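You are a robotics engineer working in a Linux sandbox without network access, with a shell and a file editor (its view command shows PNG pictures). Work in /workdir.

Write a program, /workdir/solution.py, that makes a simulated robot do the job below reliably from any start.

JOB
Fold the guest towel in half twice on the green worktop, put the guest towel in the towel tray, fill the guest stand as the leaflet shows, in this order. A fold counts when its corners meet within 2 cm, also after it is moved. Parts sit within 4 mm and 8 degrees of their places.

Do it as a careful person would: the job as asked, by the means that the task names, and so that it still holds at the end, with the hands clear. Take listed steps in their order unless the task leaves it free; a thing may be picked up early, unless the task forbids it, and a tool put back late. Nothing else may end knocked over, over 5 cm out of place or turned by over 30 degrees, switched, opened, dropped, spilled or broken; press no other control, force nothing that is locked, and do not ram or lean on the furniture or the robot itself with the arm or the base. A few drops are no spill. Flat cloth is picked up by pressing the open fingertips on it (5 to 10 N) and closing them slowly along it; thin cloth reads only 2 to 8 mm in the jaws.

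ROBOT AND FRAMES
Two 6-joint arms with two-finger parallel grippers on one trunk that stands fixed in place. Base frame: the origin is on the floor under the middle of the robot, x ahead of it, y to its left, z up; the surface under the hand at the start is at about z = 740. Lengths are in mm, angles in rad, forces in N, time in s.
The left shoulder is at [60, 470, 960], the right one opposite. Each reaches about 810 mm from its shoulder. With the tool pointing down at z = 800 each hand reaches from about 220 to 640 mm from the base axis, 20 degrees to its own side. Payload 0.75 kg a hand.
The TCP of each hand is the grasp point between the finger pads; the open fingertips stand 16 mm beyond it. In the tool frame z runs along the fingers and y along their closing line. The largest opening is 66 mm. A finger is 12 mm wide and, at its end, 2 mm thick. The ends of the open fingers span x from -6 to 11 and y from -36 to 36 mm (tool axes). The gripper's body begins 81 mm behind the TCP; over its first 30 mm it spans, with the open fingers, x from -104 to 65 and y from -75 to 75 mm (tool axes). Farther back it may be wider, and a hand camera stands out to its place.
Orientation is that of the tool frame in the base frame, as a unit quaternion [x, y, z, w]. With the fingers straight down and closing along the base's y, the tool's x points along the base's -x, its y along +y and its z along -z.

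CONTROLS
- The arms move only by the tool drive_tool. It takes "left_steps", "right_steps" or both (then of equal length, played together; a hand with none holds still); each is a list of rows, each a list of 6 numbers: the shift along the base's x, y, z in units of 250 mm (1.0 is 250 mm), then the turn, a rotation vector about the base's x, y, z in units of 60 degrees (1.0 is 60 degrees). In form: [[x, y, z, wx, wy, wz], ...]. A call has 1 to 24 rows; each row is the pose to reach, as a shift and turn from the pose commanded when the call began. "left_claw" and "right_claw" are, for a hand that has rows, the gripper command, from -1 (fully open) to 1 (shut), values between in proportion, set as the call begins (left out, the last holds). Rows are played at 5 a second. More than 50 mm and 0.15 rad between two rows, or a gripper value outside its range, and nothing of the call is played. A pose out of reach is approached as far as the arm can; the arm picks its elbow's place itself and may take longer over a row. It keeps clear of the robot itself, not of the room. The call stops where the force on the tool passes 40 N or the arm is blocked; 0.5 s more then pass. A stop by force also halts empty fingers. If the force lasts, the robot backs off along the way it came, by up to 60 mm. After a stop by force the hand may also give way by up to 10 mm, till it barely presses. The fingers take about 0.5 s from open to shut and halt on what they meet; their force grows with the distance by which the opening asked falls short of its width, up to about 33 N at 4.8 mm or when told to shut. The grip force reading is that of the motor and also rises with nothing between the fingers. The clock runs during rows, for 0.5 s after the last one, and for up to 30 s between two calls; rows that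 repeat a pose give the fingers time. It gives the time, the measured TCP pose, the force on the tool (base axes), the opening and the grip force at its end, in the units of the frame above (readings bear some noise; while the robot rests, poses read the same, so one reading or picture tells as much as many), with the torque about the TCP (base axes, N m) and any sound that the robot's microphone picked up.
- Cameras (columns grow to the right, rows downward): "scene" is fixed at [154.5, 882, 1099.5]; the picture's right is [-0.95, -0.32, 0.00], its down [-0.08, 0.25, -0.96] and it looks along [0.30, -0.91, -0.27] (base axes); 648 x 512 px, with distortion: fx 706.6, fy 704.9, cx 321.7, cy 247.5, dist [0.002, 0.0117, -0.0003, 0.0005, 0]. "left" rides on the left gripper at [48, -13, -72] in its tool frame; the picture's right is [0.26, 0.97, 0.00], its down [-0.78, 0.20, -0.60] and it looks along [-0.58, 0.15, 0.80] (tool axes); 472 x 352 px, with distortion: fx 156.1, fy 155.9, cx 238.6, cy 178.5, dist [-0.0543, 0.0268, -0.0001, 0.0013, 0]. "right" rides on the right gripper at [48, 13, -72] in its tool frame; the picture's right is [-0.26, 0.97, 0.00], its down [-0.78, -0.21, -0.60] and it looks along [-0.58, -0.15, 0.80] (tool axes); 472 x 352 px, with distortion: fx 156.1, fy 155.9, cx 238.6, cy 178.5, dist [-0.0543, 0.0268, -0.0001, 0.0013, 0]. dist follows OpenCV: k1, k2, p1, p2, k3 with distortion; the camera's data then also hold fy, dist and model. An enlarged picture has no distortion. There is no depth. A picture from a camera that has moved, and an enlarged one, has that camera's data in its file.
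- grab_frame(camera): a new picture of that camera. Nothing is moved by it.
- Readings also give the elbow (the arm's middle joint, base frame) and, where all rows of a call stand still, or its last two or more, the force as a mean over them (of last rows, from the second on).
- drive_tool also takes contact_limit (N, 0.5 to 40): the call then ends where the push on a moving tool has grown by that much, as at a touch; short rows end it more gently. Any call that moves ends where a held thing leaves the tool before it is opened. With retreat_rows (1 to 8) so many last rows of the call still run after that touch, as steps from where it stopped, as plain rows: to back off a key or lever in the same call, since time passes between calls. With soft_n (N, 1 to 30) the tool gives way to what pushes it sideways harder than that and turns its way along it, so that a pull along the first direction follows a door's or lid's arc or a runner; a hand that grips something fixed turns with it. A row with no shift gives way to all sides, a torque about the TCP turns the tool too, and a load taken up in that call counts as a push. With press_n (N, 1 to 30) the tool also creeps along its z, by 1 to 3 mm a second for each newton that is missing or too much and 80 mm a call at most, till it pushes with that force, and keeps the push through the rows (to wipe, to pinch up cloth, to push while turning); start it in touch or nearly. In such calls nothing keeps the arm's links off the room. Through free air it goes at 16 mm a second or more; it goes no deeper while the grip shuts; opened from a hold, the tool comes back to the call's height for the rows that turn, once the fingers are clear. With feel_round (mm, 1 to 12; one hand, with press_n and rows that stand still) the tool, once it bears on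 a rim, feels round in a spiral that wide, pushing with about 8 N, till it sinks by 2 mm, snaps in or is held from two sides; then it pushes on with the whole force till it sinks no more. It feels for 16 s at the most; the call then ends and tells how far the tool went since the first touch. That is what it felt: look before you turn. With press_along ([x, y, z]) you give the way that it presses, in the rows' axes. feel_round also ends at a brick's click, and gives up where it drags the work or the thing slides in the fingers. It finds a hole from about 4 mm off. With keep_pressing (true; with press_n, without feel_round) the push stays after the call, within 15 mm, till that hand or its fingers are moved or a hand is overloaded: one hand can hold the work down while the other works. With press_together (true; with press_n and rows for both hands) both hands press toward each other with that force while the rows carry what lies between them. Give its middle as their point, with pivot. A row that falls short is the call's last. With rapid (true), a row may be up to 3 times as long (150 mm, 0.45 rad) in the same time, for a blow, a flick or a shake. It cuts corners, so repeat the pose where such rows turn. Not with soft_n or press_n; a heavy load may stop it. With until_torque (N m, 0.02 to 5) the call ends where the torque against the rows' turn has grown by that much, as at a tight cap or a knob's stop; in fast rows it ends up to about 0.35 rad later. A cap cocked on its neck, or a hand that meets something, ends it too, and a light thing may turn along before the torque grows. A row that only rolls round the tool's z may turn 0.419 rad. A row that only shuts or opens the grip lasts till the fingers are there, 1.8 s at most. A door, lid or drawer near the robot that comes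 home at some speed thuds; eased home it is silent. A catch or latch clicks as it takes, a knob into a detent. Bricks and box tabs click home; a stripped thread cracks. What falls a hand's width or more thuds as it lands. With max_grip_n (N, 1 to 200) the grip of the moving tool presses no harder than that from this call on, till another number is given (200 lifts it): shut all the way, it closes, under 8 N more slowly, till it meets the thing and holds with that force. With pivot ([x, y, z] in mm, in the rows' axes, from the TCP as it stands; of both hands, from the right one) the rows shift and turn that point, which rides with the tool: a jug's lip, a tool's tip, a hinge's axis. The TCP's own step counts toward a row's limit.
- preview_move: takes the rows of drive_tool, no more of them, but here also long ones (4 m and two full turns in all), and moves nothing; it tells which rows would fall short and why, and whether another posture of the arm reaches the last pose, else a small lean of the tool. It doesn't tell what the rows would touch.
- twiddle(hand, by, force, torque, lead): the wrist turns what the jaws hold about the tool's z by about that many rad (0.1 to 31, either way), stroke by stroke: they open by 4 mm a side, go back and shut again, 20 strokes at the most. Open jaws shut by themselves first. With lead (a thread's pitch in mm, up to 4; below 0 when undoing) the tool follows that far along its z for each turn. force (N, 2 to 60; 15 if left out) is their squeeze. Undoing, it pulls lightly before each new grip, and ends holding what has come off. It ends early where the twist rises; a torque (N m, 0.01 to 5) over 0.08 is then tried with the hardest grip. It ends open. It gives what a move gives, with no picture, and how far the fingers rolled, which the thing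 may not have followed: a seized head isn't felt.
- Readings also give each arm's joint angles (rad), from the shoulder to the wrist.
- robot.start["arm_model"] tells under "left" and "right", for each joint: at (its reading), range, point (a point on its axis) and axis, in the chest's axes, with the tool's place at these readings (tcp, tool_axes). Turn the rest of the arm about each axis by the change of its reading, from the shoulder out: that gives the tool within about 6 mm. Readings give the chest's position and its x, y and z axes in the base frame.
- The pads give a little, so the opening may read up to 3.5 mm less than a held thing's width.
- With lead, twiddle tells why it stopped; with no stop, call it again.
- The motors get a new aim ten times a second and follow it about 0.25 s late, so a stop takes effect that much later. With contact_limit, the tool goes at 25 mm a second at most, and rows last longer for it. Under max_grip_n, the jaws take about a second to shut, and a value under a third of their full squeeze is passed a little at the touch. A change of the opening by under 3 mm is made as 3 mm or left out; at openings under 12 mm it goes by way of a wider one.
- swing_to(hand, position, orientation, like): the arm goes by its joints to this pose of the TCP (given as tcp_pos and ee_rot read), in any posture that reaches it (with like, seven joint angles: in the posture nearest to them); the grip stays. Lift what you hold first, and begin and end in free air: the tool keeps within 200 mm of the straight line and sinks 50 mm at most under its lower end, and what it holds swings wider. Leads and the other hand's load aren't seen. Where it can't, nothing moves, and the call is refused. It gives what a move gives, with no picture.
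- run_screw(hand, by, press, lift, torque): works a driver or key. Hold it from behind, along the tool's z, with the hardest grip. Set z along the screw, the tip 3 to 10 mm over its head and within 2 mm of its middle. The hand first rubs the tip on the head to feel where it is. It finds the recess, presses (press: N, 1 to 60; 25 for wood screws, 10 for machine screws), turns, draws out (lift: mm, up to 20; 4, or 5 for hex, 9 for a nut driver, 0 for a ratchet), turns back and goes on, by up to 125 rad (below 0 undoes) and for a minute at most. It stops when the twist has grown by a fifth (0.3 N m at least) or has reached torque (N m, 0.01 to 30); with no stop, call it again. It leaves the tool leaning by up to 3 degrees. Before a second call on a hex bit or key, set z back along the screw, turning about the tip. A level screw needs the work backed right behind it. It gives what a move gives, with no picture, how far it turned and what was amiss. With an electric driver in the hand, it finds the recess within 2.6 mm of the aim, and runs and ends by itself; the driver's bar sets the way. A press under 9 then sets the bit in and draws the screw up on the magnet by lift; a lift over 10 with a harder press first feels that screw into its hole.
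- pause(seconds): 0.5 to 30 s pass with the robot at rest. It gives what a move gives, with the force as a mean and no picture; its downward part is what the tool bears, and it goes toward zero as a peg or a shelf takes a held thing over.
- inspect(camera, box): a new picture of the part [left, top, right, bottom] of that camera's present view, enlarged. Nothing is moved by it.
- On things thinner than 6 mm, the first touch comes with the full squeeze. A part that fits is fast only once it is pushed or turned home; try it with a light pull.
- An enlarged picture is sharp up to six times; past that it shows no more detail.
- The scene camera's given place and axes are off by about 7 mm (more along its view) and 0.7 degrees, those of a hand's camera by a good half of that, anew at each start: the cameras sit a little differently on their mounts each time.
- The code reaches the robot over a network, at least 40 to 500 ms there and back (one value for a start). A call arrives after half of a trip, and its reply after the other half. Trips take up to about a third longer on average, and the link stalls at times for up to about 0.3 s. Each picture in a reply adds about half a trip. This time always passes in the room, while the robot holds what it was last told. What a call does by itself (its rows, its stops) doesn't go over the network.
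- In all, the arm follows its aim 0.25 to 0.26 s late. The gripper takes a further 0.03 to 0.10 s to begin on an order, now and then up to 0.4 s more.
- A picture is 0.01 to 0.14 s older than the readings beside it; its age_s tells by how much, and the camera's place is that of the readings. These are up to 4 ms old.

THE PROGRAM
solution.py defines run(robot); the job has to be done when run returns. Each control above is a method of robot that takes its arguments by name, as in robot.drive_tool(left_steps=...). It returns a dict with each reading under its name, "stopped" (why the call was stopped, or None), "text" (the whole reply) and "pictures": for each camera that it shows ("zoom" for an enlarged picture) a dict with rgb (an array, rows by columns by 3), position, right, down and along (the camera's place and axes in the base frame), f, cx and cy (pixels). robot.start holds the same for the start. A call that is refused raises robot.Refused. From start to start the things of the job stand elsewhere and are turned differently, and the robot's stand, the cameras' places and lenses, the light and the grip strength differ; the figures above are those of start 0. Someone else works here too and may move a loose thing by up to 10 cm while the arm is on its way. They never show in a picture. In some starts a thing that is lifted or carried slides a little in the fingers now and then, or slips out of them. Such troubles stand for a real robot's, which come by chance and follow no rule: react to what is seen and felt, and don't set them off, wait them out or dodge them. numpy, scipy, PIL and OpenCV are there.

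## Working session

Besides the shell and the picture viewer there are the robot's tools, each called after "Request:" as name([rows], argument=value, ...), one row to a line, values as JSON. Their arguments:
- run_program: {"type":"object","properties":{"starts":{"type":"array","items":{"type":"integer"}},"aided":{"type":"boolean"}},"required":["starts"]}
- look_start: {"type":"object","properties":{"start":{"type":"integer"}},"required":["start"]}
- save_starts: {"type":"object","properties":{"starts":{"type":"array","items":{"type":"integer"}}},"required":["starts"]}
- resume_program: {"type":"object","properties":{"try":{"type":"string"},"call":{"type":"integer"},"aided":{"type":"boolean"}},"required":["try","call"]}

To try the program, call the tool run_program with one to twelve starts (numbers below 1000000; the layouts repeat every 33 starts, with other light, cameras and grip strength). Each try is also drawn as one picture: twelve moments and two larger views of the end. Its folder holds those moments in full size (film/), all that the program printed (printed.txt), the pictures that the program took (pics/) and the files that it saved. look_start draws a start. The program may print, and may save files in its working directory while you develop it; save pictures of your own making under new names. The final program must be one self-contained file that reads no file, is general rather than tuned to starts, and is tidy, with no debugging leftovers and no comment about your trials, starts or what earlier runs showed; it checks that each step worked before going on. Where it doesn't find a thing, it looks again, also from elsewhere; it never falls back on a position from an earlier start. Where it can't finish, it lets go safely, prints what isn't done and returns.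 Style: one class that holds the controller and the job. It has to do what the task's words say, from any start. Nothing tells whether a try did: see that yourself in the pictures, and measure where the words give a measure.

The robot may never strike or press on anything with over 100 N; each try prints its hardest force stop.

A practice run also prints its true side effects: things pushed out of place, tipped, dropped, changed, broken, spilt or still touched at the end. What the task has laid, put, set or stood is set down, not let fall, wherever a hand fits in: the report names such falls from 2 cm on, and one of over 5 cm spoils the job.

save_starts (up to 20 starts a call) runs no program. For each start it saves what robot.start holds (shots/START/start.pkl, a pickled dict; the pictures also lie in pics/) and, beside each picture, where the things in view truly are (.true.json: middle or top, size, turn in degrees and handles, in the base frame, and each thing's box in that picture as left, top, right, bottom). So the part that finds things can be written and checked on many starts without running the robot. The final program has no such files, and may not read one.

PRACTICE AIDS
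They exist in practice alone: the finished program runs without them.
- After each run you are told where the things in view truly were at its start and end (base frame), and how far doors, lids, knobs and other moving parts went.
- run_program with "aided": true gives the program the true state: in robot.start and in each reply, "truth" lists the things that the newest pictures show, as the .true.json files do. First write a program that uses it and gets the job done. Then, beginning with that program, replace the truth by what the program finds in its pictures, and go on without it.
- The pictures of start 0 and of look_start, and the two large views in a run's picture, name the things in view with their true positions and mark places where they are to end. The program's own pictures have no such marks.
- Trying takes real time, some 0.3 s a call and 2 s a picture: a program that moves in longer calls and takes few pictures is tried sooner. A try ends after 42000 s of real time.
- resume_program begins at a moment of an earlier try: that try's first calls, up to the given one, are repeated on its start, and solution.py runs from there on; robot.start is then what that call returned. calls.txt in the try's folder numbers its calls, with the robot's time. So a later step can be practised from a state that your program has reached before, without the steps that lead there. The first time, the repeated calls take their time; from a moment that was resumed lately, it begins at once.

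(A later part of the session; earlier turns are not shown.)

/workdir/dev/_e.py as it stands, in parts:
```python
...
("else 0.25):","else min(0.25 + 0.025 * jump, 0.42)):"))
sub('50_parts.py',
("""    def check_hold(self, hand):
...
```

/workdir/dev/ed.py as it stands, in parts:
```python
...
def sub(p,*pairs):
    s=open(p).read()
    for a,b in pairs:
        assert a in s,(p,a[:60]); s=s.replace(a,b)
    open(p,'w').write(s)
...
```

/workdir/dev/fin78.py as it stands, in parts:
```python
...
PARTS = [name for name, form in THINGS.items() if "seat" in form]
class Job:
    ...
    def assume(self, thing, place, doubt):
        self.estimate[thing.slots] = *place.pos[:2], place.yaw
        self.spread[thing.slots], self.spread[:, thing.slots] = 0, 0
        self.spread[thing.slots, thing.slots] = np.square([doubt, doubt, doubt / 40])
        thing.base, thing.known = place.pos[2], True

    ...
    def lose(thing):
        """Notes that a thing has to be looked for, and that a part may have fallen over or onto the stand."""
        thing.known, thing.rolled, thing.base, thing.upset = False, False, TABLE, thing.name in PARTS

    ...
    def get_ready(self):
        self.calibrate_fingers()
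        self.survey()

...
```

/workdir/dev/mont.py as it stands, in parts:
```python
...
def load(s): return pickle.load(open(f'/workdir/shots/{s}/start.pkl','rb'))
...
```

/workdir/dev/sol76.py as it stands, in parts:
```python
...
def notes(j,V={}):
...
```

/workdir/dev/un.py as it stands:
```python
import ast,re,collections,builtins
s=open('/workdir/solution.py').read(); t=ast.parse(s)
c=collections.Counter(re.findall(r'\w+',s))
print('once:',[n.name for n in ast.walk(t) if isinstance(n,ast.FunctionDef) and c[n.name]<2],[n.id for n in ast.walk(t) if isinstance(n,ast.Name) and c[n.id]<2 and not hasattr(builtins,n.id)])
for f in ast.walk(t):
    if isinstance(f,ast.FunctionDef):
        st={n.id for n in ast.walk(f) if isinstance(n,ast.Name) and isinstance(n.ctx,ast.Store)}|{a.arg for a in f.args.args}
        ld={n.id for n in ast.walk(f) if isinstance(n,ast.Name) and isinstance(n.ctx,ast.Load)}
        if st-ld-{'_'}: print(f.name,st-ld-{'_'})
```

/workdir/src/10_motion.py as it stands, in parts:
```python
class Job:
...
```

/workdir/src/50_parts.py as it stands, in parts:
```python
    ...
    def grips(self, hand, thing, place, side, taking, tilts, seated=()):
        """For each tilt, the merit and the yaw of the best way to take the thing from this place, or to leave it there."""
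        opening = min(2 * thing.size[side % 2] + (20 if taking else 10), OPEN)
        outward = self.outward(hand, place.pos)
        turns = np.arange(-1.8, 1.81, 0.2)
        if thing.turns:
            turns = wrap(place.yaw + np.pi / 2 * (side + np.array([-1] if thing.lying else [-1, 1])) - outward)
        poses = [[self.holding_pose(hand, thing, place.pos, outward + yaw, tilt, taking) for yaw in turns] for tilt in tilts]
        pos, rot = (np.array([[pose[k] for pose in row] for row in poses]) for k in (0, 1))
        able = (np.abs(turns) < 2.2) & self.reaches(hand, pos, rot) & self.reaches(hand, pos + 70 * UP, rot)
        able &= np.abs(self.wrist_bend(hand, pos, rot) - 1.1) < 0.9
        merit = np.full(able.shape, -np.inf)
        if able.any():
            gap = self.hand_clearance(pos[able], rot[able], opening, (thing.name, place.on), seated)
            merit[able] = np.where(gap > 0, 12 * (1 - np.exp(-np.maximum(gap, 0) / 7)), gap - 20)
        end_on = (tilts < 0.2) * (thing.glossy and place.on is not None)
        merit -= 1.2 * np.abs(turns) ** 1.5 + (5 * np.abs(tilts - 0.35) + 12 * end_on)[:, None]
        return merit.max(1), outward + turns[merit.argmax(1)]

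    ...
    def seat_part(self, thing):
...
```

```bash
cd /workdir/dev; cat > e.py <<'E'
from ed import *
sub('50_parts.py',
('merit -= 1.2 * np.abs(turns) ** 1.5 + (5 *','merit -= 1.2 * np.abs(turns) ** 1.5 + 8 * np.abs(rot[..., 2, 1]) + (5 *'))
E
python3 e.py; tail -3 ../runs/079_start347/calls.txt; cat > r3.py <<'E'
def exp(x):
    import pickle
    s0=pickle.load(open('/workdir/shots/347/start.pkl','rb'))
    x.start={**s0,**x.pause(seconds=0.5),'pictures':s0['pictures'],'arm_model':s0['arm_model']}
    j=Job(x); x.job=j; notes(j,dict(pics=0))
    for n in PARTS[:3]: j.things[n].seated=True
    j.assume(j.things['stand'],Bag(pos=np.array([557,256,740.]),yaw=-1.59),15)
    j.get_ready(); j.lose(j.things['purple miniature'])
    j.seat_part(j.things['purple miniature']); x.grab_frame(camera='left')
E
./build.sh r3.py
```

```text
394 735.3 s drive_tool
395 735.6 s grab_frame
396 741.5 s drive_tool
```

Request:
save_starts(starts=[347])

```text
shots/347: start.pkl, pics/000_scene.true.json, pics/000_right.true.json, pics/000_left.true.json
```

```bash
cd /workdir; tail -14 solution.py | cut -c1-120; ls runs | tail -1; ls shots/347
```

```text
    j.note=note
def exp(x):
    import pickle
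    s0=pickle.load(open('/workdir/shots/347/start.pkl','rb'))
    x.start={**s0,**x.pause(seconds=0.5),'pictures':s0['pictures'],'arm_model':s0['arm_model']}
    j=Job(x); x.job=j; notes(j,dict(pics=0))
    for n in PARTS[:3]: j.things[n].seated=True
    j.assume(j.things['stand'],Bag(pos=np.array([557,256,740.]),yaw=-1.59),15)
    j.get_ready(); j.lose(j.things['purple miniature'])
    j.seat_part(j.things['purple miniature']); x.grab_frame(camera='left')

def run(robot):
    import sys; sys.path.insert(0,'/workdir/dev'); import h
    h.harness(robot,exp,)
079_start353
pics
start.pkl
```

Request:
resume_program(try="079_start347", call=396, aided=true)

```text
start 347: the program ran to its end; ended at 929 s after 112 calls; force stops 0; side effects: none; picture: runs/081_start347/film.png
truly, at the start (base frame, mm): guest towel middle [473.0, -161.0, 763.0], its own corners [[386.0, -155.0, 743.0], [470.0, -223.0, 743.0], [599.0, -227.0, 743.0], [398.0, -152.0, 798.0]], 23% lying open; green worktop top [611.0, -89.0, 740.0], turned -91.0 degrees; towel tray top [478.0, -468.0, 744.0], turned -110.0 degrees; cotton pot middle [317.0, 242.0, 761.0], turned 180.0 degrees; guest tumbler middle [326.0, 418.0, 776.0], turned 129.0 degrees; wrapped guest soap middle [597.0, 68.0, 754.0], turned -24.0 degrees; blue miniature middle [412.0, -27.0, 777.0], turned 78.0 degrees; yellow miniature middle [423.0, 170.0, 777.0], turned 129.0 degrees; red miniature middle [419.0, 423.0, 777.0], turned -94.0 degrees; purple miniature middle [510.0, 101.0, 777.0], turned 24.0 degrees; pot lid middle [440.0, 336.0, 747.0], turned 100.0 degrees; tumbler cover middle [350.0, 52.0, 747.0], turned 175.0 degrees; guest stand middle [556.0, 257.0, 751.0], turned -91.0 degrees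; leaflet middle [745.0, 50.0, 873.0], turned -92.0 degrees
truly, at the end (base frame, mm): guest towel middle [471.0, -468.0, 755.0], its own corners [[361.0, -491.0, 766.0], [362.0, -494.0, 747.0], [359.0, -499.0, 752.0], [357.0, -507.0, 757.0]], 27% lying open; green worktop top [611.0, -89.0, 740.0], turned -91.0 degrees; towel tray top [478.0, -468.0, 744.0], turned -110.0 degrees; cotton pot middle [317.0, 242.0, 761.0], turned 180.0 degrees; guest tumbler middle [326.0, 418.0, 776.0], turned 129.0 degrees; wrapped guest soap middle [339.0, 72.0, 754.0], turned -93.0 degrees; blue miniature middle [598.0, 333.0, 785.0], turned 96.0 degrees; yellow miniature middle [597.0, 281.0, 785.0], turned -131.0 degrees; red miniature middle [596.0, 230.0, 785.0], turned 26.0 degrees; purple miniature middle [595.0, 177.0, 785.0], turned 131.0 degrees; pot lid middle [440.0, 336.0, 747.0], turned 100.0 degrees; tumbler cover middle [296.0, 159.0, 747.0], turned -177.0 degrees; guest stand middle [557.0, 256.0, 751.0], turned -91.0 degrees; leaflet middle [745.0, 50.0, 873.0], turned -92.0 degrees; towel tray middle [478.0, -468.0, 752.0], turned -110.0 degrees
```

```bash
cd /workdir/dev; cat final.sh; ./final.sh; python3 un.py; awk 'length>130' ../solution.py; cp ../solution.py fin82.py; cp -r ../src ../src82; diff fin78.py fin82.py; wc ../solution.py; cat ev.py
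```

```text
#!/bin/bash
cd /workdir; cat src/[0-9]*.py | grep -v '# DEBUG$' > solution.py; python3 -c "import ast;ast.parse(open('/workdir/solution.py').read())"; grep -n 'note(\|debug\|fitted\|robot.log' solution.py
once: ['__init__'] []
1206,1209c1206,1214
<     @staticmethod
<     def holding_pose(thing, pos, yaw, tilt):
<         rot = tool_axes(yaw, tilt)
<         return pos + UP * thing.pinch[0] + (thing.pinch[1] - TIP) * rot[:, 2], rot
---
>     def holding_pose(self, hand, thing, pos, yaw, tilt, taking=True):
>         """The tool's pose on a part. To take one that lies flat, it leans round it as far as the arm needs."""
>         sense = np.sign(np.sin(self.outward(hand, pos) - yaw))
>         for roll in np.arange(0, 0.41, 0.1) if taking and thing.fall == np.pi / 2 else [0.0]:
>             rot = turn(heading(yaw) * roll * sense) @ tool_axes(yaw, tilt)
>             tcp = pos + UP * (thing.pinch[0] + 5 * roll) + (thing.pinch[1] - TIP) * rot[:, 2]
>             if self.stretch(hand, tcp, rot) < ARM_REACH - 5:
>                 break
>         return tcp, rot
1211,1212c1216,1218
<     def grips(self, hand, thing, place, side, opening, tilts, seated=()):
<         """For each tilt, the merit and the yaw of the best way to hold the thing at this place."""
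---
>     def grips(self, hand, thing, place, side, taking, tilts, seated=()):
>         """For each tilt, the merit and the yaw of the best way to take the thing from this place, or to leave it there."""
>         opening = min(2 * thing.size[side % 2] + (20 if taking else 10), OPEN)
1217c1223
<         poses = [[self.holding_pose(thing, place.pos, outward + yaw, tilt) for yaw in turns] for tilt in tilts]
---
>         poses = [[self.holding_pose(hand, thing, place.pos, outward + yaw, tilt, taking) for yaw in turns] for tilt in tilts]
1226c1232
<         merit -= 1.2 * np.abs(turns) ** 1.5 + (5 * np.abs(tilts - 0.35) + 12 * end_on)[:, None]
---
>         merit -= 1.2 * np.abs(turns) ** 1.5 + 8 * np.abs(rot[..., 2, 1]) + (5 * np.abs(tilts - 0.35) + 12 * end_on)[:, None]
1238c1244
<                 leaving, end_yaws = taking, yaws = self.grips(hand, thing, goal, side, min(width + 10, OPEN), tilts, seated)
---
>                 leaving, end_yaws = taking, yaws = self.grips(hand, thing, goal, side, False, tilts, seated)
1240c1246
<                     taking, yaws = self.grips(hand, thing, start, side, min(width + 20, OPEN), tilts, seated)
---
>                     taking, yaws = self.grips(hand, thing, start, side, True, tilts, seated)
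1255c1261
<                 merits, yaws = self.grips(hand, thing, start, side, min(width + 20, OPEN), tilts)
---
>                 merits, yaws = self.grips(hand, thing, start, side, True, tilts)
1328c1334,1335
<             return self.holding_pose(thing, place.pos + UP * lift, yaw, plan.tilt)
---
>             pos, rot = self.holding_pose(hand, thing, place.pos, yaw, plan.tilt)
>             return pos + UP * lift, rot
  2123  14031 119434 ../solution.py
import numpy as np,sys
for l in sys.stdin:
    n,c=l.split(None,1); c=np.array(c.split(),float).reshape(4,3); d=np.linalg.norm(c[:,None]-c,axis=-1)
    print(n,'e %.1f'%np.linalg.norm(c[:,None,:2]-c[:,:2],axis=-1).max(),'3d %.1f'%d.max(),'dz',np.ptp(c[:,2]),'pairs',[round(d[a,b],1).item() for a,b in((0,1),(2,3),(0,3),(1,2))])
```

Request:
run_program(starts=[354,355,356,357,358,359,360,361,362,363,381,382])

```text
start 354: the program ran to its end; ended at 943 s after 622 calls; force stops 0; side effects: none; picture: runs/082_start354/film.png
truly, at the start (base frame, mm): guest towel middle [485.0, -196.0, 763.0], its own corners [[396.0, -185.0, 743.0], [477.0, -260.0, 743.0], [606.0, -278.0, 743.0], [408.0, -168.0, 787.0]], 24% lying open; green worktop top [614.0, -71.0, 740.0], turned -89.0 degrees; towel tray top [487.0, -430.0, 744.0], turned -108.0 degrees; cotton pot middle [429.0, 185.0, 761.0], turned -58.0 degrees; guest tumbler middle [313.0, 355.0, 776.0], turned 119.0 degrees; wrapped guest soap middle [433.0, 299.0, 754.0], turned -14.0 degrees; blue miniature middle [538.0, 77.0, 777.0], turned -161.0 degrees; yellow miniature middle [528.0, 11.0, 777.0], turned -47.0 degrees; red miniature middle [625.0, 33.0, 777.0], turned -96.0 degrees; purple miniature middle [375.0, -71.0, 777.0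], turned 162.0 degrees; pot lid middle [397.0, 422.0, 747.0], turned 167.0 degrees; tumbler cover middle [416.0, 25.0, 747.0], turned -124.0 degrees; towel tray middle [487.0, -430.0, 752.0], turned -108.0 degrees; guest stand middle [549.0, 273.0, 751.0], turned -89.0 degrees
truly, at the end (base frame, mm): guest towel middle [493.0, -442.0, 759.0], its own corners [[376.0, -464.0, 756.0], [379.0, -460.0, 751.0], [387.0, -457.0, 747.0], [384.0, -451.0, 764.0]], 26% lying open; green worktop top [614.0, -71.0, 740.0], turned -89.0 degrees; towel tray top [487.0, -430.0, 744.0], turned -108.0 degrees; cotton pot middle [523.0, 201.0, 769.0], turned -73.0 degrees; guest tumbler middle [524.0, 340.0, 784.0], turned 106.0 degrees; wrapped guest soap middle [524.0, 269.0, 762.0], turned 89.0 degrees; blue miniature middle [590.0, 351.0, 785.0], turned -90.0 degrees; yellow miniature middle [590.0, 299.0, 785.0], turned 56.0 degrees; red miniature middle [590.0, 247.0, 785.0], turned -15.0 degrees; purple miniature middle [589.0, 195.0, 785.0], turned -120.0 degrees; pot lid middle [523.0, 201.0, 787.0], turned 102.0 degrees; tumbler cover middle [524.0, 340.0, 817.0], turned -93.0 degrees; towel tray middle [487.0, -430.0, 752.0], turned -108.0 degrees; guest stand middle [550.0, 273.0, 751.0], turned -91.0 degrees
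Mishap: the towel's corners don't meet
The job is done.

start 355: the program ran to its end; ended at 668 s after 445 calls; force stops 0; side effects: none; picture: runs/082_start355/film.png
truly, at the start (base frame, mm): guest towel middle [480.0, -80.0, 764.0], its own corners [[397.0, -101.0, 743.0], [499.0, -141.0, 743.0], [623.0, -107.0, 743.0], [404.0, -84.0, 795.0]], 23% lying open; green worktop top [581.0, -11.0, 740.0], turned -87.0 degrees; towel tray top [421.0, -457.0, 744.0], turned -91.0 degrees; cotton pot middle [243.0, 321.0, 761.0], turned 43.0 degrees; guest tumbler middle [296.0, 563.0, 776.0], turned -121.0 degrees; wrapped guest soap middle [509.0, 53.0, 754.0], turned 124.0 degrees; blue miniature middle [507.0, 186.0, 777.0], turned 52.0 degrees; yellow miniature middle [319.0, 205.0, 777.0], turned -42.0 degrees; red miniature middle [320.0, 348.0, 777.0], turned -178.0 degrees; purple miniature middle [373.0, 208.0, 777.0], turned 112.0 degrees; pot lid middle [456.0, 506.0, 747.0], turned 162.0 degrees; tumbler cover middle [371.0, 98.0, 747.0], turned 11.0 degrees; guest stand middle [502.0, 330.0, 751.0], turned -87.0 degrees
truly, at the end (base frame, mm): guest towel middle [415.0, -448.0, 756.0], its own corners [[328.0, -511.0, 765.0], [326.0, -522.0, 747.0], [328.0, -528.0, 752.0], [329.0, -522.0, 759.0]], 26% lying open; green worktop top [581.0, -11.0, 740.0], turned -87.0 degrees; towel tray top [421.0, -457.0, 744.0], turned -91.0 degrees; cotton pot middle [481.0, 254.0, 769.0], turned 100.0 degrees; guest tumbler middle [476.0, 394.0, 784.0], turned 173.0 degrees; wrapped guest soap middle [478.0, 323.0, 762.0], turned 92.0 degrees; blue miniature middle [541.0, 408.0, 785.0], turned 89.0 degrees; yellow miniature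 middle [543.0, 355.0, 785.0], turned 47.0 degrees; red miniature middle [545.0, 304.0, 785.0], turned -126.0 degrees; purple miniature middle [547.0, 252.0, 785.0], turned -141.0 degrees; pot lid middle [482.0, 254.0, 787.0], turned 153.0 degrees; tumbler cover middle [476.0, 394.0, 817.0], turned 5.0 degrees; towel tray middle [421.0, -457.0, 752.0], turned -91.0 degrees; guest stand middle [505.0, 328.0, 751.0], turned -88.0 degrees
The job is done.

start 356: the program ran to its end; ended at 1170 s after 712 calls; force stops 0; side effects: none; picture: runs/082_start356/film.png
truly, at the start (base frame, mm): guest towel middle [439.0, -75.0, 763.0], its own corners [[365.0, -78.0, 743.0], [445.0, -143.0, 743.0], [572.0, -131.0, 743.0], [358.0, -71.0, 789.0]], 24% lying open; green worktop top [619.0, -27.0, 740.0], turned -90.0 degrees; towel tray top [525.0, -449.0, 744.0], turned -115.0 degrees; cotton pot middle [380.0, 329.0, 761.0], turned 121.0 degrees; guest tumbler middle [321.0, 441.0, 776.0], turned 13.0 degrees; wrapped guest soap middle [306.0, 125.0, 754.0], turned 5.0 degrees; blue miniature middle [459.0, 252.0, 777.0], turned 17.0 degrees; yellow miniature middle [471.0, 111.0, 777.0], turned -98.0 degrees; red miniature middle [568.0, 473.0, 777.0], turned -111.0 degrees; purple miniature middle [635.0, 154.0, 777.0], turned 58.0 degrees; pot lid middle [579.0, 43.0, 747.0], turned -33.0 degrees; tumbler cover middle [392.0, 126.0, 747.0], turned -57.0 degrees; guest stand middle [559.0, 318.0, 751.0], turned -90.0 degrees
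truly, at the end (base frame, mm): guest towel middle [520.0, -452.0, 756.0], its own corners [[404.0, -471.0, 753.0], [404.0, -480.0, 761.0], [412.0, -465.0, 766.0], [405.0, -474.0, 747.0]], 26% lying open; green worktop top [619.0, -27.0, 740.0], turned -90.0 degrees; towel tray top [525.0, -449.0, 744.0], turned -115.0 degrees; cotton pot middle [536.0, 246.0, 769.0], turned 101.0 degrees; guest tumbler middle [535.0, 386.0, 784.0], turned 43.0 degrees; wrapped guest soap middle [536.0, 314.0, 762.0], turned 90.0 degrees; blue miniature middle [602.0, 396.0, 785.0], turned 62.0 degrees; yellow miniature middle [602.0, 344.0, 785.0], turned -12.0 degrees; red miniature middle [601.0, 292.0, 785.0], turned -49.0 degrees; purple miniature middle [601.0, 239.0, 785.0], turned 132.0 degrees; pot lid middle [536.0, 245.0, 787.0], turned 64.0 degrees; tumbler cover middle [535.0, 386.0, 817.0], turned -43.0 degrees; towel tray middle [525.0, -449.0, 752.0], turned -115.0 degrees; guest stand middle [562.0, 318.0, 751.0], turned -90.0 degrees
Mishap: the towel's corners don't meet
The job is done.

start 357: the program ran to its end; ended at 5022 s after 4356 calls; force stops 0; side effects: none; picture: runs/082_start357/film.png
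truly, at the start (base frame, mm): guest towel middle [418.0, -149.0, 764.0], its own corners [[341.0, -111.0, 743.0], [392.0, -206.0, 743.0], [522.0, -256.0, 743.0], [354.0, -103.0, 791.0]], 23% lying open; green worktop top [578.0, -87.0, 740.0], turned -96.0 degrees; cotton pot middle [620.0, 466.0, 761.0], turned -72.0 degrees; guest tumbler middle [345.0, 269.0, 776.0], turned -156.0 degrees; wrapped guest soap middle [559.0, 4.0, 754.0], turned -57.0 degrees; blue miniature middle [352.0, 169.0, 777.0], turned -125.0 degrees; yellow miniature middle [459.0, 312.0, 777.0], turned 4.0 degrees; red miniature middle [436.0, 197.0, 777.0], turned -157.0 degrees; purple miniature middle [382.0, 356.0, 777.0], turned -27.0 degrees; pot lid middle [518.0, 115.0, 747.0], turned 161.0 degrees; tumbler cover middle [619.0, 89.0, 747.0], turned 135.0 degrees; guest stand middle [553.0, 262.0, 751.0], turned -96.0 degrees
truly, at the end (base frame, mm): guest towel middle [475.0, -448.0, 756.0], its own corners [[366.0, -473.0, 747.0], [366.0, -473.0, 766.0], [361.0, -477.0, 759.0], [364.0, -489.0, 755.0]], 26% lying open; green worktop top [578.0, -87.0, 740.0], turned -96.0 degrees; towel tray top [472.0, -442.0, 744.0], turned -108.0 degrees; cotton pot middle [528.0, 191.0, 769.0], turned -105.0 degrees; guest tumbler middle [544.0, 330.0, 784.0], turned -132.0 degrees; wrapped guest soap middle [537.0, 259.0, 762.0], turned -97.0 degrees; blue miniature middle [613.0, 332.0, 785.0], turned -129.0 degrees; yellow miniature middle [606.0, 281.0, 785.0], turned 120.0 degrees; red miniature middle [600.0, 228.0, 785.0], turned -55.0 degrees; purple miniature middle [593.0, 177.0, 785.0], turned 77.0 degrees; pot lid middle [314.0, 395.0, 747.0], turned -177.0 degrees; tumbler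 cover middle [393.0, 435.0, 747.0], turned 166.0 degrees; towel tray middle [472.0, -442.0, 752.0], turned -108.0 degrees; guest stand middle [563.0, 259.0, 751.0], turned -97.0 degrees
easured one
Trying again: the tumbler cover doesn't go into its place
Trying again: the tumbler cover doesn't go into its place
Trying again: the tumbler cover doesn't go into its place
Trying again: the tumbler cover doesn't go into its place
Trying again: the tumbler cover doesn't go into its place
Mishap: the tumbler cover doesn't get to its place
Trying again: the tumbler cover doesn't go into its place
Trying again: the tumbler cover doesn't go into its place
Trying again: the tumbler cover doesn't go into its place
Trying again: the tumbler cover doesn't go into its place
Trying again: the tumbler cover doesn't go into its place
Trying again: the tumbler cover doesn't go into its place
Trying again: the tumbler cover doesn't go into its place
Trying again: the tumbler cover doesn't go into its place
Mishap: the tumbler cover doesn't get to its place
Trying again: the tumbler cover doesn't go into its place
Trying again: the tumbler cover doesn't go into its place
Trying again: stopped in row 5 (left hand): the held thing left the tool; the commanded pose is now the measured one
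Trying again: the tumbler cover doesn't go into its place
Trying again: the tumbler cover doesn't go into its place
Trying again: the tumbler cover doesn't go into its place
Trying again: the tumbler cover doesn't go into its place
Trying again: the tumbler cover doesn't go into its place
Mishap: the tumbler cover doesn't get to its place
Trying again: the tumbler cover doesn't go into its place
Trying again: the tumbler cover doesn't go into its place
Trying again: the tumbler cover doesn't go into its place
Trying again: the tumbler cover doesn't go into its place
Trying again: the tumbler cover doesn't go into its place
Trying again: the tumbler cover doesn't go into its place
Trying again: the tumbler cover doesn't go into its place
Trying again: the tumbler cover doesn't go into its place
Mishap: the tumbler cover doesn't get to its place
Trying again: the tumbler cover doesn't go into its place
Trying again: the tumbler cover doesn't go into its place
Trying again: the tumbler cover doesn't go into its place
Trying again: the tumbler cover doesn't go into its place
Trying again: the tumbler cover doesn't go into its place
Trying again: the tumbler cover doesn't go into its place
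Trying again: the tumbler cover doesn't go into its place
Trying again: the tumbler cover doesn't go into its place
Mishap: the tumbler cover doesn't get to its place
Not done: filling the stand

start 358: the program ran to its end; ended at 1136 s after 679 calls; force stops 1, the hardest at 40 N; side effects: none; picture: runs/082_start358/film.png
truly, at the start (base frame, mm): guest towel middle [524.0, -251.0, 763.0], its own corners [[432.0, -242.0, 743.0], [515.0, -315.0, 743.0], [650.0, -328.0, 743.0], [445.0, -224.0, 787.0]], 24% lying open; green worktop top [609.0, -174.0, 740.0], turned -90.0 degrees; towel tray top [509.0, -555.0, 744.0], turned -84.0 degrees; cotton pot middle [447.0, -22.0, 761.0], turned -8.0 degrees; guest tumbler middle [433.0, 287.0, 776.0], turned -66.0 degrees; wrapped guest soap middle [582.0, -98.0, 754.0], turned -91.0 degrees; blue miniature middle [345.0, 413.0, 777.0], turned -166.0 degrees; yellow miniature middle [404.0, 207.0, 777.0], turned -82.0 degrees; red miniature middle [334.0, 133.0, 777.0], turned -118.0 degrees; purple miniature middle [299.0, 301.0, 777.0], turned 30.0 degrees; pot lid middle [443.0, 87.0, 747.0], turned -102.0 degrees; tumbler cover middle [345.0, -130.0, 747.0], turned -125.0 degrees; guest stand middle [550.0, 171.0, 751.0], turned -90.0 degrees; towel tray middle [509.0, -555.0, 752.0], turned -84.0 degrees
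truly, at the end (base frame, mm): guest towel middle [512.0, -550.0, 756.0], its own corners [[429.0, -634.0, 752.0], [427.0, -631.0, 760.0], [429.0, -622.0, 773.0], [427.0, -627.0, 747.0]], 26% lying open; green worktop top [609.0, -174.0, 740.0], turned -90.0 degrees; towel tray top [509.0, -555.0, 744.0], turned -84.0 degrees; cotton pot middle [526.0, 101.0, 769.0], turned 40.0 degrees; guest tumbler middle [529.0, 242.0, 784.0], turned -65.0 degrees; wrapped guest soap middle [528.0, 170.0, 762.0], turned -91.0 degrees; blue miniature middle [595.0, 251.0, 785.0], turned -142.0 degrees; yellow miniature middle [594.0, 199.0, 785.0], turned -26.0 degrees; red miniature middle [593.0, 147.0, 785.0], turned 60.0 degrees; purple miniature middle [592.0, 95.0, 785.0], turned 132.0 degrees; pot lid middle [526.0, 101.0, 787.0], turned 168.0 degrees; tumbler cover middle [529.0, 242.0, 817.0], turned -64.0 degrees; towel tray middle [509.0, -555.0, 752.0], turned -84.0 degrees
Mishap: stopped in row 7 (right hand): the force on the tool passed its limit at 40 N (the readings are from after the stop); the commanded pose is now the measured one
The job is done.

start 359: the program ran to its end; ended at 1671 s after 992 calls; force stops 0; side effects: none; picture: runs/082_start359/film.png
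truly, at the start (base frame, mm): guest towel middle [435.0, -201.0, 761.0], its own corners [[358.0, -230.0, 743.0], [459.0, -257.0, 743.0], [567.0, -238.0, 743.0], [358.0, -196.0, 786.0]], 24% lying open; towel tray top [535.0, -520.0, 744.0], turned -92.0 degrees; cotton pot middle [295.0, 392.0, 761.0], turned -30.0 degrees; guest tumbler middle [384.0, 263.0, 776.0], turned -97.0 degrees; wrapped guest soap middle [409.0, -27.0, 754.0], turned 85.0 degrees; blue miniature middle [406.0, 198.0, 777.0], turned -130.0 degrees; yellow miniature middle [419.0, 119.0, 777.0], turned 56.0 degrees; red miniature middle [349.0, 188.0, 777.0], turned -101.0 degrees; purple miniature middle [517.0, -25.0, 777.0], turned 80.0 degrees; pot lid middle [488.0, 78.0, 747.0], turned -115.0 degrees; tumbler cover middle [304.0, 95.0, 747.0], turned 169.0 degrees; guest stand middle [546.0, 239.0, 751.0], turned -91.0 degrees; towel tray middle [535.0, -520.0, 752.0], turned -92.0 degrees
truly, at the end (base frame, mm): guest towel middle [529.0, -521.0, 756.0], its own corners [[437.0, -587.0, 768.0], [432.0, -578.0, 747.0], [433.0, -587.0, 752.0], [430.0, -585.0, 757.0]], 26% lying open; green worktop top [600.0, -108.0, 740.0], turned -91.0 degrees; towel tray top [535.0, -520.0, 744.0], turned -92.0 degrees; cotton pot middle [518.0, 169.0, 769.0], turned -112.0 degrees; guest tumbler middle [523.0, 309.0, 784.0], turned -85.0 degrees; wrapped guest soap middle [521.0, 238.0, 762.0], turned 89.0 degrees; blue miniature middle [589.0, 317.0, 785.0], turned -62.0 degrees; yellow miniature middle [587.0, 265.0, 785.0], turned 113.0 degrees; red miniature middle [585.0, 213.0, 785.0], turned -48.0 degrees; purple miniature middle [583.0, 162.0, 785.0], turned 165.0 degrees; pot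 lid middle [518.0, 169.0, 787.0], turned -60.0 degrees; tumbler cover middle [522.0, 309.0, 817.0], turned -153.0 degrees; towel tray middle [535.0, -520.0, 752.0], turned -92.0 degrees; guest stand middle [547.0, 240.0, 751.0], turned -92.0 degrees
Mishap: the towel slipped out
Mishap: the towel's corners don't meet
Mishap: the towel's corners don't meet
Mishap: the towel's hem doesn't lie flat
The job is done.

start 360: the program ran to its end; ended at 694 s after 481 calls; force stops 0; side effects: none; picture: runs/082_start360/film.png
truly, at the start (base frame, mm): guest towel middle [491.0, -161.0, 765.0], its own corners [[405.0, -172.0, 743.0], [499.0, -225.0, 743.0], [629.0, -200.0, 743.0], [415.0, -169.0, 800.0]], 23% lying open; green worktop top [591.0, -87.0, 740.0], turned -83.0 degrees; towel tray top [558.0, -392.0, 744.0], turned -101.0 degrees; cotton pot middle [327.0, 422.0, 761.0], turned 61.0 degrees; guest tumbler middle [273.0, 120.0, 776.0], turned 103.0 degrees; wrapped guest soap middle [469.0, 446.0, 754.0], turned 82.0 degrees; blue miniature middle [264.0, 344.0, 777.0], turned 14.0 degrees; yellow miniature middle [312.0, 55.0, 777.0], turned 124.0 degrees; red miniature middle [548.0, -23.0, 777.0], turned 139.0 degrees; purple miniature middle [324.0, 188.0, 777.0], turned -102.0 degrees; pot lid middle [441.0, 59.0, 747.0], turned -53.0 degrees; tumbler cover middle [324.0, 266.0, 747.0], turned 107.0 degrees; guest stand middle [490.0, 249.0, 751.0], turned -83.0 degrees; leaflet middle [699.0, 232.0, 873.0], turned -78.0 degrees
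truly, at the end (base frame, mm): guest towel middle [551.0, -402.0, 755.0], its own corners [[444.0, -430.0, 766.0], [442.0, -442.0, 747.0], [441.0, -442.0, 753.0], [441.0, -447.0, 758.0]], 26% lying open; green worktop top [591.0, -87.0, 740.0], turned -83.0 degrees; towel tray top [558.0, -392.0, 744.0], turned -101.0 degrees; cotton pot middle [474.0, 175.0, 769.0], turned 31.0 degrees; guest tumbler middle [458.0, 314.0, 784.0], turned 138.0 degrees; wrapped guest soap middle [466.0, 242.0, 762.0], turned 96.0 degrees; blue miniature middle [521.0, 332.0, 785.0], turned 29.0 degrees; yellow miniature middle [527.0, 279.0, 785.0], turned -120.0 degrees; red miniature middle [534.0, 228.0, 785.0], turned -89.0 degrees; purple miniature middle [539.0, 176.0, 785.0], turned 4.0 degrees; pot lid middle [474.0, 175.0, 787.0], turned 37.0 degrees; tumbler cover middle [457.0, 314.0, 817.0], turned 88.0 degrees; towel tray middle [558.0, -392.0, 752.0], turned -101.0 degrees; guest stand middle [491.0, 250.0, 751.0], turned -83.0 degrees
Trying again: the cotton pot wasn't where it had been
The job is done.

start 361: the program ran to its end; ended at 855 s after 596 calls; force stops 0; side effects: gs cover is still touched; picture: runs/082_start361/film.png
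truly, at the start (base frame, mm): guest towel middle [423.0, -21.0, 763.0], its own corners [[337.0, 0.0, 743.0], [411.0, -87.0, 743.0], [535.0, -116.0, 743.0], [349.0, 15.0, 778.0]], 24% lying open; green worktop top [578.0, -13.0, 740.0], turned -95.0 degrees; towel tray top [406.0, -411.0, 744.0], turned -126.0 degrees; cotton pot middle [300.0, 276.0, 761.0], turned -175.0 degrees; guest tumbler middle [410.0, 150.0, 776.0], turned 16.0 degrees; wrapped guest soap middle [489.0, 76.0, 754.0], turned 20.0 degrees; blue miniature middle [279.0, 130.0, 777.0], turned -137.0 degrees; yellow miniature middle [542.0, 488.0, 777.0], turned -25.0 degrees; red miniature middle [554.0, 50.0, 777.0], turned 131.0 degrees; purple miniature middle [376.0, 390.0, 777.0], turned 89.0 degrees; pot lid middle [417.0, 583.0, 747.0], turned 111.0 degrees; tumbler cover middle [428.0, 273.0, 747.0], turned -99.0 degrees; guest stand middle [545.0, 336.0, 751.0], turned -95.0 degrees; leaflet middle [724.0, 288.0, 873.0], turned -97.0 degrees
truly, at the end (base frame, mm): guest towel middle [403.0, -415.0, 756.0], its own corners [[296.0, -406.0, 768.0], [287.0, -405.0, 747.0], [284.0, -415.0, 753.0], [285.0, -418.0, 758.0]], 27% lying open; green worktop top [578.0, -13.0, 740.0], turned -95.0 degrees; towel tray top [406.0, -411.0, 744.0], turned -126.0 degrees; cotton pot middle [516.0, 266.0, 769.0], turned -171.0 degrees; guest tumbler middle [528.0, 405.0, 784.0], turned 28.0 degrees; wrapped guest soap middle [522.0, 334.0, 762.0], turned -95.0 degrees; blue miniature middle [594.0, 410.0, 785.0], turned -74.0 degrees; yellow miniature middle [589.0, 358.0, 785.0], turned 30.0 degrees; red miniature middle [585.0, 307.0, 785.0], turned -126.0 degrees; purple miniature middle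 [581.0, 254.0, 785.0], turned 126.0 degrees; pot lid middle [417.0, 583.0, 747.0], turned 111.0 degrees; tumbler cover middle [483.0, 428.0, 923.0], turned -110.0 degrees; guest stand middle [548.0, 335.0, 751.0], turned -95.0 degrees; leaflet middle [724.0, 288.0, 873.0], turned -97.0 degrees; towel tray middle [406.0, -411.0, 752.0], turned -126.0 degrees
Trying again: the stand wasn't where it had been
Mishap: the stand isn't to be seen
Mishap: the stand isn't to be seen
Mishap: the stand isn't to be seen
Mishap: the stand isn't to be seen
Mishap: the stand isn't to be seen
Mishap: the stand isn't to be seen
Mishap: the stand isn't to be seen
Mishap: the stand isn't to be seen
Not done: filling the stand

start 362: the program ran to its end; ended at 1179 s after 731 calls; force stops 0; side effects: none; picture: runs/082_start362/film.png
truly, at the start (base frame, mm): guest towel middle [529.0, -159.0, 764.0], its own corners [[440.0, -163.0, 743.0], [534.0, -222.0, 743.0], [674.0, -202.0, 743.0], [451.0, -142.0, 794.0]], 23% lying open; green worktop top [634.0, -107.0, 740.0], turned -89.0 degrees; towel tray top [502.0, -429.0, 744.0], turned -60.0 degrees; cotton pot middle [374.0, 180.0, 761.0], turned 121.0 degrees; guest tumbler middle [450.0, -9.0, 776.0], turned 143.0 degrees; wrapped guest soap middle [546.0, 31.0, 754.0], turned -15.0 degrees; blue miniature middle [572.0, -35.0, 777.0], turned -107.0 degrees; yellow miniature middle [454.0, 87.0, 777.0], turned 80.0 degrees; red miniature middle [458.0, 253.0, 777.0], turned -4.0 degrees; purple miniature middle [307.0, 343.0, 777.0], turned -116.0 degrees; pot lid middle [348.0, -124.0, 747.0], turned -163.0 degrees; tumbler cover middle [350.0, 16.0, 747.0], turned -103.0 degrees; guest stand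 middle [566.0, 237.0, 751.0], turned -89.0 degrees; towel tray middle [502.0, -429.0, 752.0], turned -60.0 degrees
truly, at the end (base frame, mm): guest towel middle [504.0, -425.0, 757.0], its own corners [[449.0, -520.0, 747.0], [454.0, -524.0, 773.0], [454.0, -534.0, 757.0], [459.0, -527.0, 750.0]], 26% lying open; green worktop top [634.0, -107.0, 740.0], turned -89.0 degrees; towel tray top [502.0, -429.0, 744.0], turned -60.0 degrees; cotton pot middle [545.0, 162.0, 769.0], turned 107.0 degrees; guest tumbler middle [542.0, 302.0, 784.0], turned -162.0 degrees; wrapped guest soap middle [544.0, 230.0, 762.0], turned -89.0 degrees; blue miniature middle [608.0, 313.0, 785.0], turned -149.0 degrees; yellow miniature middle [609.0, 261.0, 785.0], turned -148.0 degrees; red miniature middle [610.0, 209.0, 785.0], turned 125.0 degrees; purple miniature middle [610.0, 157.0, 785.0], turned -3.0 degrees; pot lid middle [545.0, 162.0, 787.0], turned -28.0 degrees; tumbler cover middle [542.0, 302.0, 817.0], turned -132.0 degrees; towel tray middle [502.0, -429.0, 752.0], turned -60.0 degrees; guest stand middle [570.0, 234.0, 751.0], turned -89.0 degrees
Mishap: the fingers don't get hold of the hem
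Mishap: the towel slipped out
The job is done.

start 363: the program ran to its end; ended at 873 s after 587 calls; force stops 0; side effects: none; picture: runs/082_start363/film.png
truly, at the start (base frame, mm): guest towel middle [406.0, -287.0, 763.0], its own corners [[317.0, -277.0, 743.0], [398.0, -348.0, 743.0], [534.0, -352.0, 743.0], [334.0, -262.0, 794.0]], 23% lying open; green worktop top [523.0, -185.0, 740.0], turned -95.0 degrees; towel tray top [449.0, -515.0, 744.0], turned -78.0 degrees; cotton pot middle [439.0, 362.0, 761.0], turned 60.0 degrees; guest tumbler middle [310.0, 209.0, 776.0], turned -147.0 degrees; wrapped guest soap middle [461.0, 6.0, 754.0], turned -21.0 degrees; blue miniature middle [390.0, 217.0, 777.0], turned 98.0 degrees; yellow miniature middle [547.0, 297.0, 777.0], turned 77.0 degrees; red miniature middle [405.0, -116.0, 777.0], turned 121.0 degrees; purple miniature middle [345.0, -40.0, 777.0], turned -80.0 degrees; pot lid middle [336.0, 31.0, 747.0], turned -104.0 degrees; tumbler cover middle [291.0, -111.0, 747.0], turned -107.0 degrees; guest stand middle [492.0, 164.0, 751.0], turned -95.0 degrees; towel tray middle [449.0, -515.0, 752.0], turned -78.0 degrees
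truly, at the end (base frame, mm): guest towel middle [456.0, -517.0, 759.0], its own corners [[370.0, -596.0, 752.0], [368.0, -582.0, 751.0], [376.0, -581.0, 747.0], [367.0, -587.0, 767.0]], 26% lying open; green worktop top [523.0, -185.0, 740.0], turned -95.0 degrees; towel tray top [449.0, -515.0, 744.0], turned -78.0 degrees; cotton pot middle [459.0, 93.0, 769.0], turned 21.0 degrees; guest tumbler middle [471.0, 233.0, 784.0], turned -131.0 degrees; wrapped guest soap middle [465.0, 161.0, 762.0], turned 85.0 degrees; blue miniature middle [538.0, 237.0, 785.0], turned 180.0 degrees; yellow miniature middle [533.0, 186.0, 785.0], turned -134.0 degrees; red miniature middle [529.0, 134.0, 785.0], turned -149.0 degrees; purple miniature middle [524.0, 82.0, 785.0], turned -127.0 degrees; pot lid middle [458.0, 93.0, 787.0], turned -148.0 degrees; tumbler cover middle [471.0, 233.0, 817.0], turned -161.0 degrees; towel tray middle [449.0, -515.0, 752.0], turned -78.0 degrees; guest stand middle [492.0, 163.0, 751.0], turned -95.0 degrees
Mishap: the towel slipped out
Trying again: stopped in row 6 (left hand): the held thing left the tool; the commanded pose is now the measured one
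Trying again: the pot lid wasn't where it had been
The job is done.

start 381: the program ran to its end; ended at 1324 s after 825 calls; force stops 0; side effects: none; picture: runs/082_start381/film.png
truly, at the start (base frame, mm): guest towel middle [505.0, -383.0, 763.0], its own corners [[414.0, -363.0, 743.0], [517.0, -442.0, 762.0], [642.0, -469.0, 756.0], [414.0, -387.0, 763.0]], 25% lying open; green worktop top [597.0, -287.0, 740.0], turned -91.0 degrees; towel tray top [435.0, -548.0, 744.0], turned -91.0 degrees; cotton pot middle [407.0, -106.0, 761.0], turned -113.0 degrees; guest tumbler middle [384.0, 33.0, 776.0], turned -74.0 degrees; wrapped guest soap middle [584.0, -112.0, 754.0], turned 93.0 degrees; blue miniature middle [523.0, 246.0, 777.0], turned 123.0 degrees; yellow miniature middle [285.0, 278.0, 777.0], turned -123.0 degrees; red miniature middle [332.0, -107.0, 777.0], turned -37.0 degrees; purple miniature middle [395.0, -38.0, 777.0], turned 57.0 degrees; pot lid middle [592.0, -274.0, 747.0], turned 130.0 degrees; tumbler cover middle [329.0, -253.0, 747.0], turned -75.0 degrees; guest stand middle [540.0, 59.0, 751.0], turned -91.0 degrees; towel tray middle [435.0, -548.0, 752.0], turned -91.0 degrees
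truly, at the end (base frame, mm): guest towel middle [431.0, -548.0, 755.0], its own corners [[335.0, -600.0, 768.0], [331.0, -607.0, 747.0], [330.0, -610.0, 753.0], [334.0, -616.0, 758.0]], 27% lying open; green worktop top [597.0, -287.0, 740.0], turned -91.0 degrees; towel tray top [435.0, -548.0, 744.0], turned -91.0 degrees; cotton pot middle [520.0, -14.0, 769.0], turned 170.0 degrees; guest tumbler middle [517.0, 123.0, 784.0], turned -46.0 degrees; wrapped guest soap middle [519.0, 52.0, 762.0], turned -89.0 degrees; blue miniature middle [583.0, 137.0, 785.0], turned 93.0 degrees; yellow miniature middle [584.0, 84.0, 785.0], turned -141.0 degrees; red miniature middle [585.0, 32.0, 785.0], turned -81.0 degrees; pot lid middle [520.0, -14.0, 787.0], turned 155.0 degrees; tumbler cover middle [517.0, 123.0, 817.0], turned -87.0 degrees; towel tray middle [435.0, -548.0, 752.0], turned -91.0 degrees
Trying again: the cotton pot wasn't where it had been
Trying again: the cotton pot wasn't where it had been
Trying again: the cotton pot wasn't where it had been
Trying again: the cotton pot wasn't where it had been
Trying again: the cotton pot wasn't where it had been
Trying again: the cotton pot wasn't where it had been
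Trying again: the cotton pot wasn't where it had been
Trying again: the cotton pot wasn't where it had been
Trying again: the cotton pot wasn't where it had been
Trying again: the cotton pot wasn't where it had been
Trying again: the cotton pot wasn't where it had been
Trying again: the cotton pot wasn't where it had been
Trying again: the soap wasn't where it had been
Trying again: the pot lid has turned in the fingers
Trying again: the pot lid has turned in the fingers
Trying again: the pot lid has turned in the fingers
Trying again: the pot lid has turned in the fingers
Trying again: the pot lid doesn't go into its place
The job is done.

start 382: the program ran to its end; ended at 870 s after 566 calls; force stops 0; side effects: none; picture: runs/082_start382/film.png
truly, at the start (base frame, mm): guest towel middle [454.0, -265.0, 764.0], its own corners [[374.0, -274.0, 743.0], [462.0, -324.0, 743.0], [597.0, -309.0, 743.0], [380.0, -255.0, 794.0]], 22% lying open; green worktop top [582.0, -181.0, 740.0], turned -91.0 degrees; towel tray top [430.0, -609.0, 744.0], turned -65.0 degrees; cotton pot middle [328.0, 240.0, 761.0], turned -129.0 degrees; guest tumbler middle [281.0, -13.0, 776.0], turned 155.0 degrees; wrapped guest soap middle [405.0, -41.0, 754.0], turned -149.0 degrees; blue miniature middle [545.0, 343.0, 777.0], turned -140.0 degrees; yellow miniature middle [432.0, 352.0, 777.0], turned 82.0 degrees; red miniature middle [466.0, 29.0, 777.0], turned -9.0 degrees; purple miniature middle [400.0, 225.0, 777.0], turned -31.0 degrees; pot lid middle [363.0, 147.0, 747.0], turned 172.0 degrees; tumbler cover middle [509.0, -51.0, 747.0], turned -125.0 degrees; guest stand middle [527.0, 165.0, 751.0], turned -91.0 degrees; leaflet middle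 [724.0, 5.0, 873.0], turned -85.0 degrees
truly, at the end (base frame, mm): guest towel middle [424.0, -610.0, 756.0], its own corners [[360.0, -704.0, 764.0], [359.0, -695.0, 747.0], [363.0, -709.0, 750.0], [363.0, -715.0, 755.0]], 27% lying open; green worktop top [582.0, -181.0, 740.0], turned -91.0 degrees; towel tray top [430.0, -609.0, 744.0], turned -65.0 degrees; cotton pot middle [503.0, 93.0, 769.0], turned -104.0 degrees; guest tumbler middle [505.0, 234.0, 784.0], turned -166.0 degrees; wrapped guest soap middle [504.0, 161.0, 762.0], turned -91.0 degrees; blue miniature middle [571.0, 242.0, 785.0], turned -127.0 degrees; yellow miniature middle [570.0, 190.0, 785.0], turned 151.0 degrees; red miniature middle [569.0, 138.0, 785.0], turned -17.0 degrees; purple miniature middle [569.0, 86.0, 785.0], turned 95.0 degrees; pot lid middle [503.0, 92.0, 787.0], turned -138.0 degrees; tumbler cover middle [504.0, 234.0, 817.0], turned -104.0 degrees; towel tray middle [430.0, -609.0, 752.0], turned -65.0 degrees; guest stand middle [530.0, 165.0, 751.0], turned -91.0 degrees
The job is done.
```

```bash
cd /workdir/dev; python3 ev.py <<EOF
354 376 -464 756 379 -460 751 387 -457 747 384 -451 764
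355 328 -511 765 326 -522 747 328 -528 752 329 -522 759
356 404 -471 753 404 -480 761 412 -465 766 405 -474 747
357 366 -473 747 366 -473 766 361 -477 759 364 -489 755
358 429 -634 752 427 -631 760 429 -622 773 427 -627 747
359 437 -587 768 432 -578 747 433 -587 752 430 -585 757
360 444 -430 766 442 -442 747 441 -442 753 441 -447 758
361 296 -406 768 287 -405 747 284 -415 753 285 -418 758
362 449 -520 747 454 -524 773 454 -534 757 459 -527 750
363 370 -596 752 368 -582 751 376 -581 747 367 -587 767
381 335 -600 768 331 -607 747 330 -610 753 334 -616 758
382 360 -704 764 359 -695 747 363 -709 750 363 -715 755
EOF
cd ..; wc src/*; cat src/70_job.py src/90_run.py
```

```text
354 e 15.3 3d 18.3 dz 17.0 pairs [7.1, 18.3, 17.2, 9.4]
355 e 17.0 3d 21.4 dz 18.0 pairs [21.2, 9.3, 12.6, 8.1]
356 e 17.0 3d 22.2 dz 19.0 pairs [12.0, 22.2, 6.8, 17.7]
357 e 16.1 3d 19.5 dz 19.0 pairs [19.0, 13.0, 18.0, 9.5]
358 e 12.0 3d 26.6 dz 26.0 pairs [8.8, 26.6, 8.8, 15.9]
359 e 10.3 3d 23.4 dz 21.0 pairs [23.4, 6.2, 13.2, 10.3]
360 e 17.3 3d 22.6 dz 19.0 pairs [22.6, 7.1, 19.0, 6.1]
361 e 16.3 3d 22.9 dz 21.0 pairs [22.9, 5.9, 19.1, 12.0]
362 e 14.9 3d 26.8 dz 26.0 pairs [26.8, 11.1, 12.6, 18.9]
363 e 16.2 3d 22.7 dz 20.0 pairs [14.2, 22.7, 17.7, 9.0]
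381 e 16.0 3d 22.5 dz 21.0 pairs [22.5, 8.8, 18.9, 6.8]
382 e 20.4 3d 21.9 dz 17.0 pairs [19.3, 7.8, 14.5, 14.9]
   225   1407  10334 src/00_head.py
   285   1858  15586 src/10_motion.py
   437   3137  27102 src/20_vision.py
    91    562   5368 src/30_survey.py
   157   1105   9504 src/40_cloth_vision.py
   337   2102  18775 src/50_parts.py
   551   3764  31912 src/60_towel.py
    67    292   3012 src/70_job.py
     4      3     39 src/90_run.py
  2154  14230 121632 total

    # ------------------------------------------------------------------ the job

    def get_ready(self):
        self.calibrate_fingers()
        self.survey()

    def do_towel(self):
        """Opens the towel out, however it lies, folds it twice and lays it in the tray."""
        self.search(self.things["tray"])
        self.bench = self.choose_bench()
        self.benches.append(self.bench)
        self.clear_bench()
        print("CYCLE {}", fmt(self.bench))  # DEBUG
        self.stow(self.second_fold(self.first_fold(self.open_out())))

    def fill_stand(self):
        """Seats the parts in the leaflet's order, then looks whether they are all still there."""
        parts = [self.things[name] for name in PARTS]
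        for thing in parts:
            self.seat_part(thing)
        stand = self.place_of(self.things["stand"])[0]
        hand = "left" if stand[1] > 0 else "right"
        doubtful = [thing for thing in parts if all(other.seat[0] != thing.name for other in parts)]
        self.rest(OTHER[hand])
        for height, yaw in ((200, 0), (160, 0.7), (160, -0.7)):
            self.travel({hand: self.viewpoint(hand, stand, height, self.outward(hand, stand) + yaw)}, grip={hand: OPEN})
            view = self.look(hand, ["stand"])
            self.reseat()
            doubtful = [thing for thing in doubtful if thing.name not in view.seen and not self.shows(view, thing)]
            print("FINAL", len(self.robot.log), [thing.name for thing in doubtful])  # DEBUG
            if not doubtful:
                return self.rest(*HANDS)
        for thing in doubtful:
            self.unseat(view, thing)
        raise Trouble(f"the {doubtful[0].name} isn't in its place")

    def free_hands(self):
        """Sets down whatever the hands hold, and takes them out of the way."""
        for held in list(self.held.values()):
            self.bring(held.thing, lambda: True, lambda: self.plan_detour(held.thing))
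        self.let_towel_down()
        self.rest(*HANDS)

    def persist(self, step, tries):
        """Whether a step could be done. After each mishap it starts over, with free hands and a fresh look round."""
        for attempt in range(tries):
            try:
                if attempt:
                    self.free_hands()
                    self.survey()
                step()
                return True
            except Trouble as trouble:
                print("TROUBLE", len(self.robot.log), end=" ")  # DEBUG
                print("Mishap:", trouble)
        return False

    def run(self):
        steps = [(self.get_ready, 3, "finding the things"),
                 (self.do_towel, TOWEL_TRIES, "folding the towel and putting it in the tray"),
                 (self.fill_stand, 5, "filling the stand")]
        while steps and self.persist(*steps[0][:2]):
            steps.pop(0)
        if steps:
            self.persist(self.free_hands, 3)
        print("Not done: " + "; ".join(name for _, _, name in steps) if steps else "The job is done.")


def run(robot):
    Job(robot).run()
```

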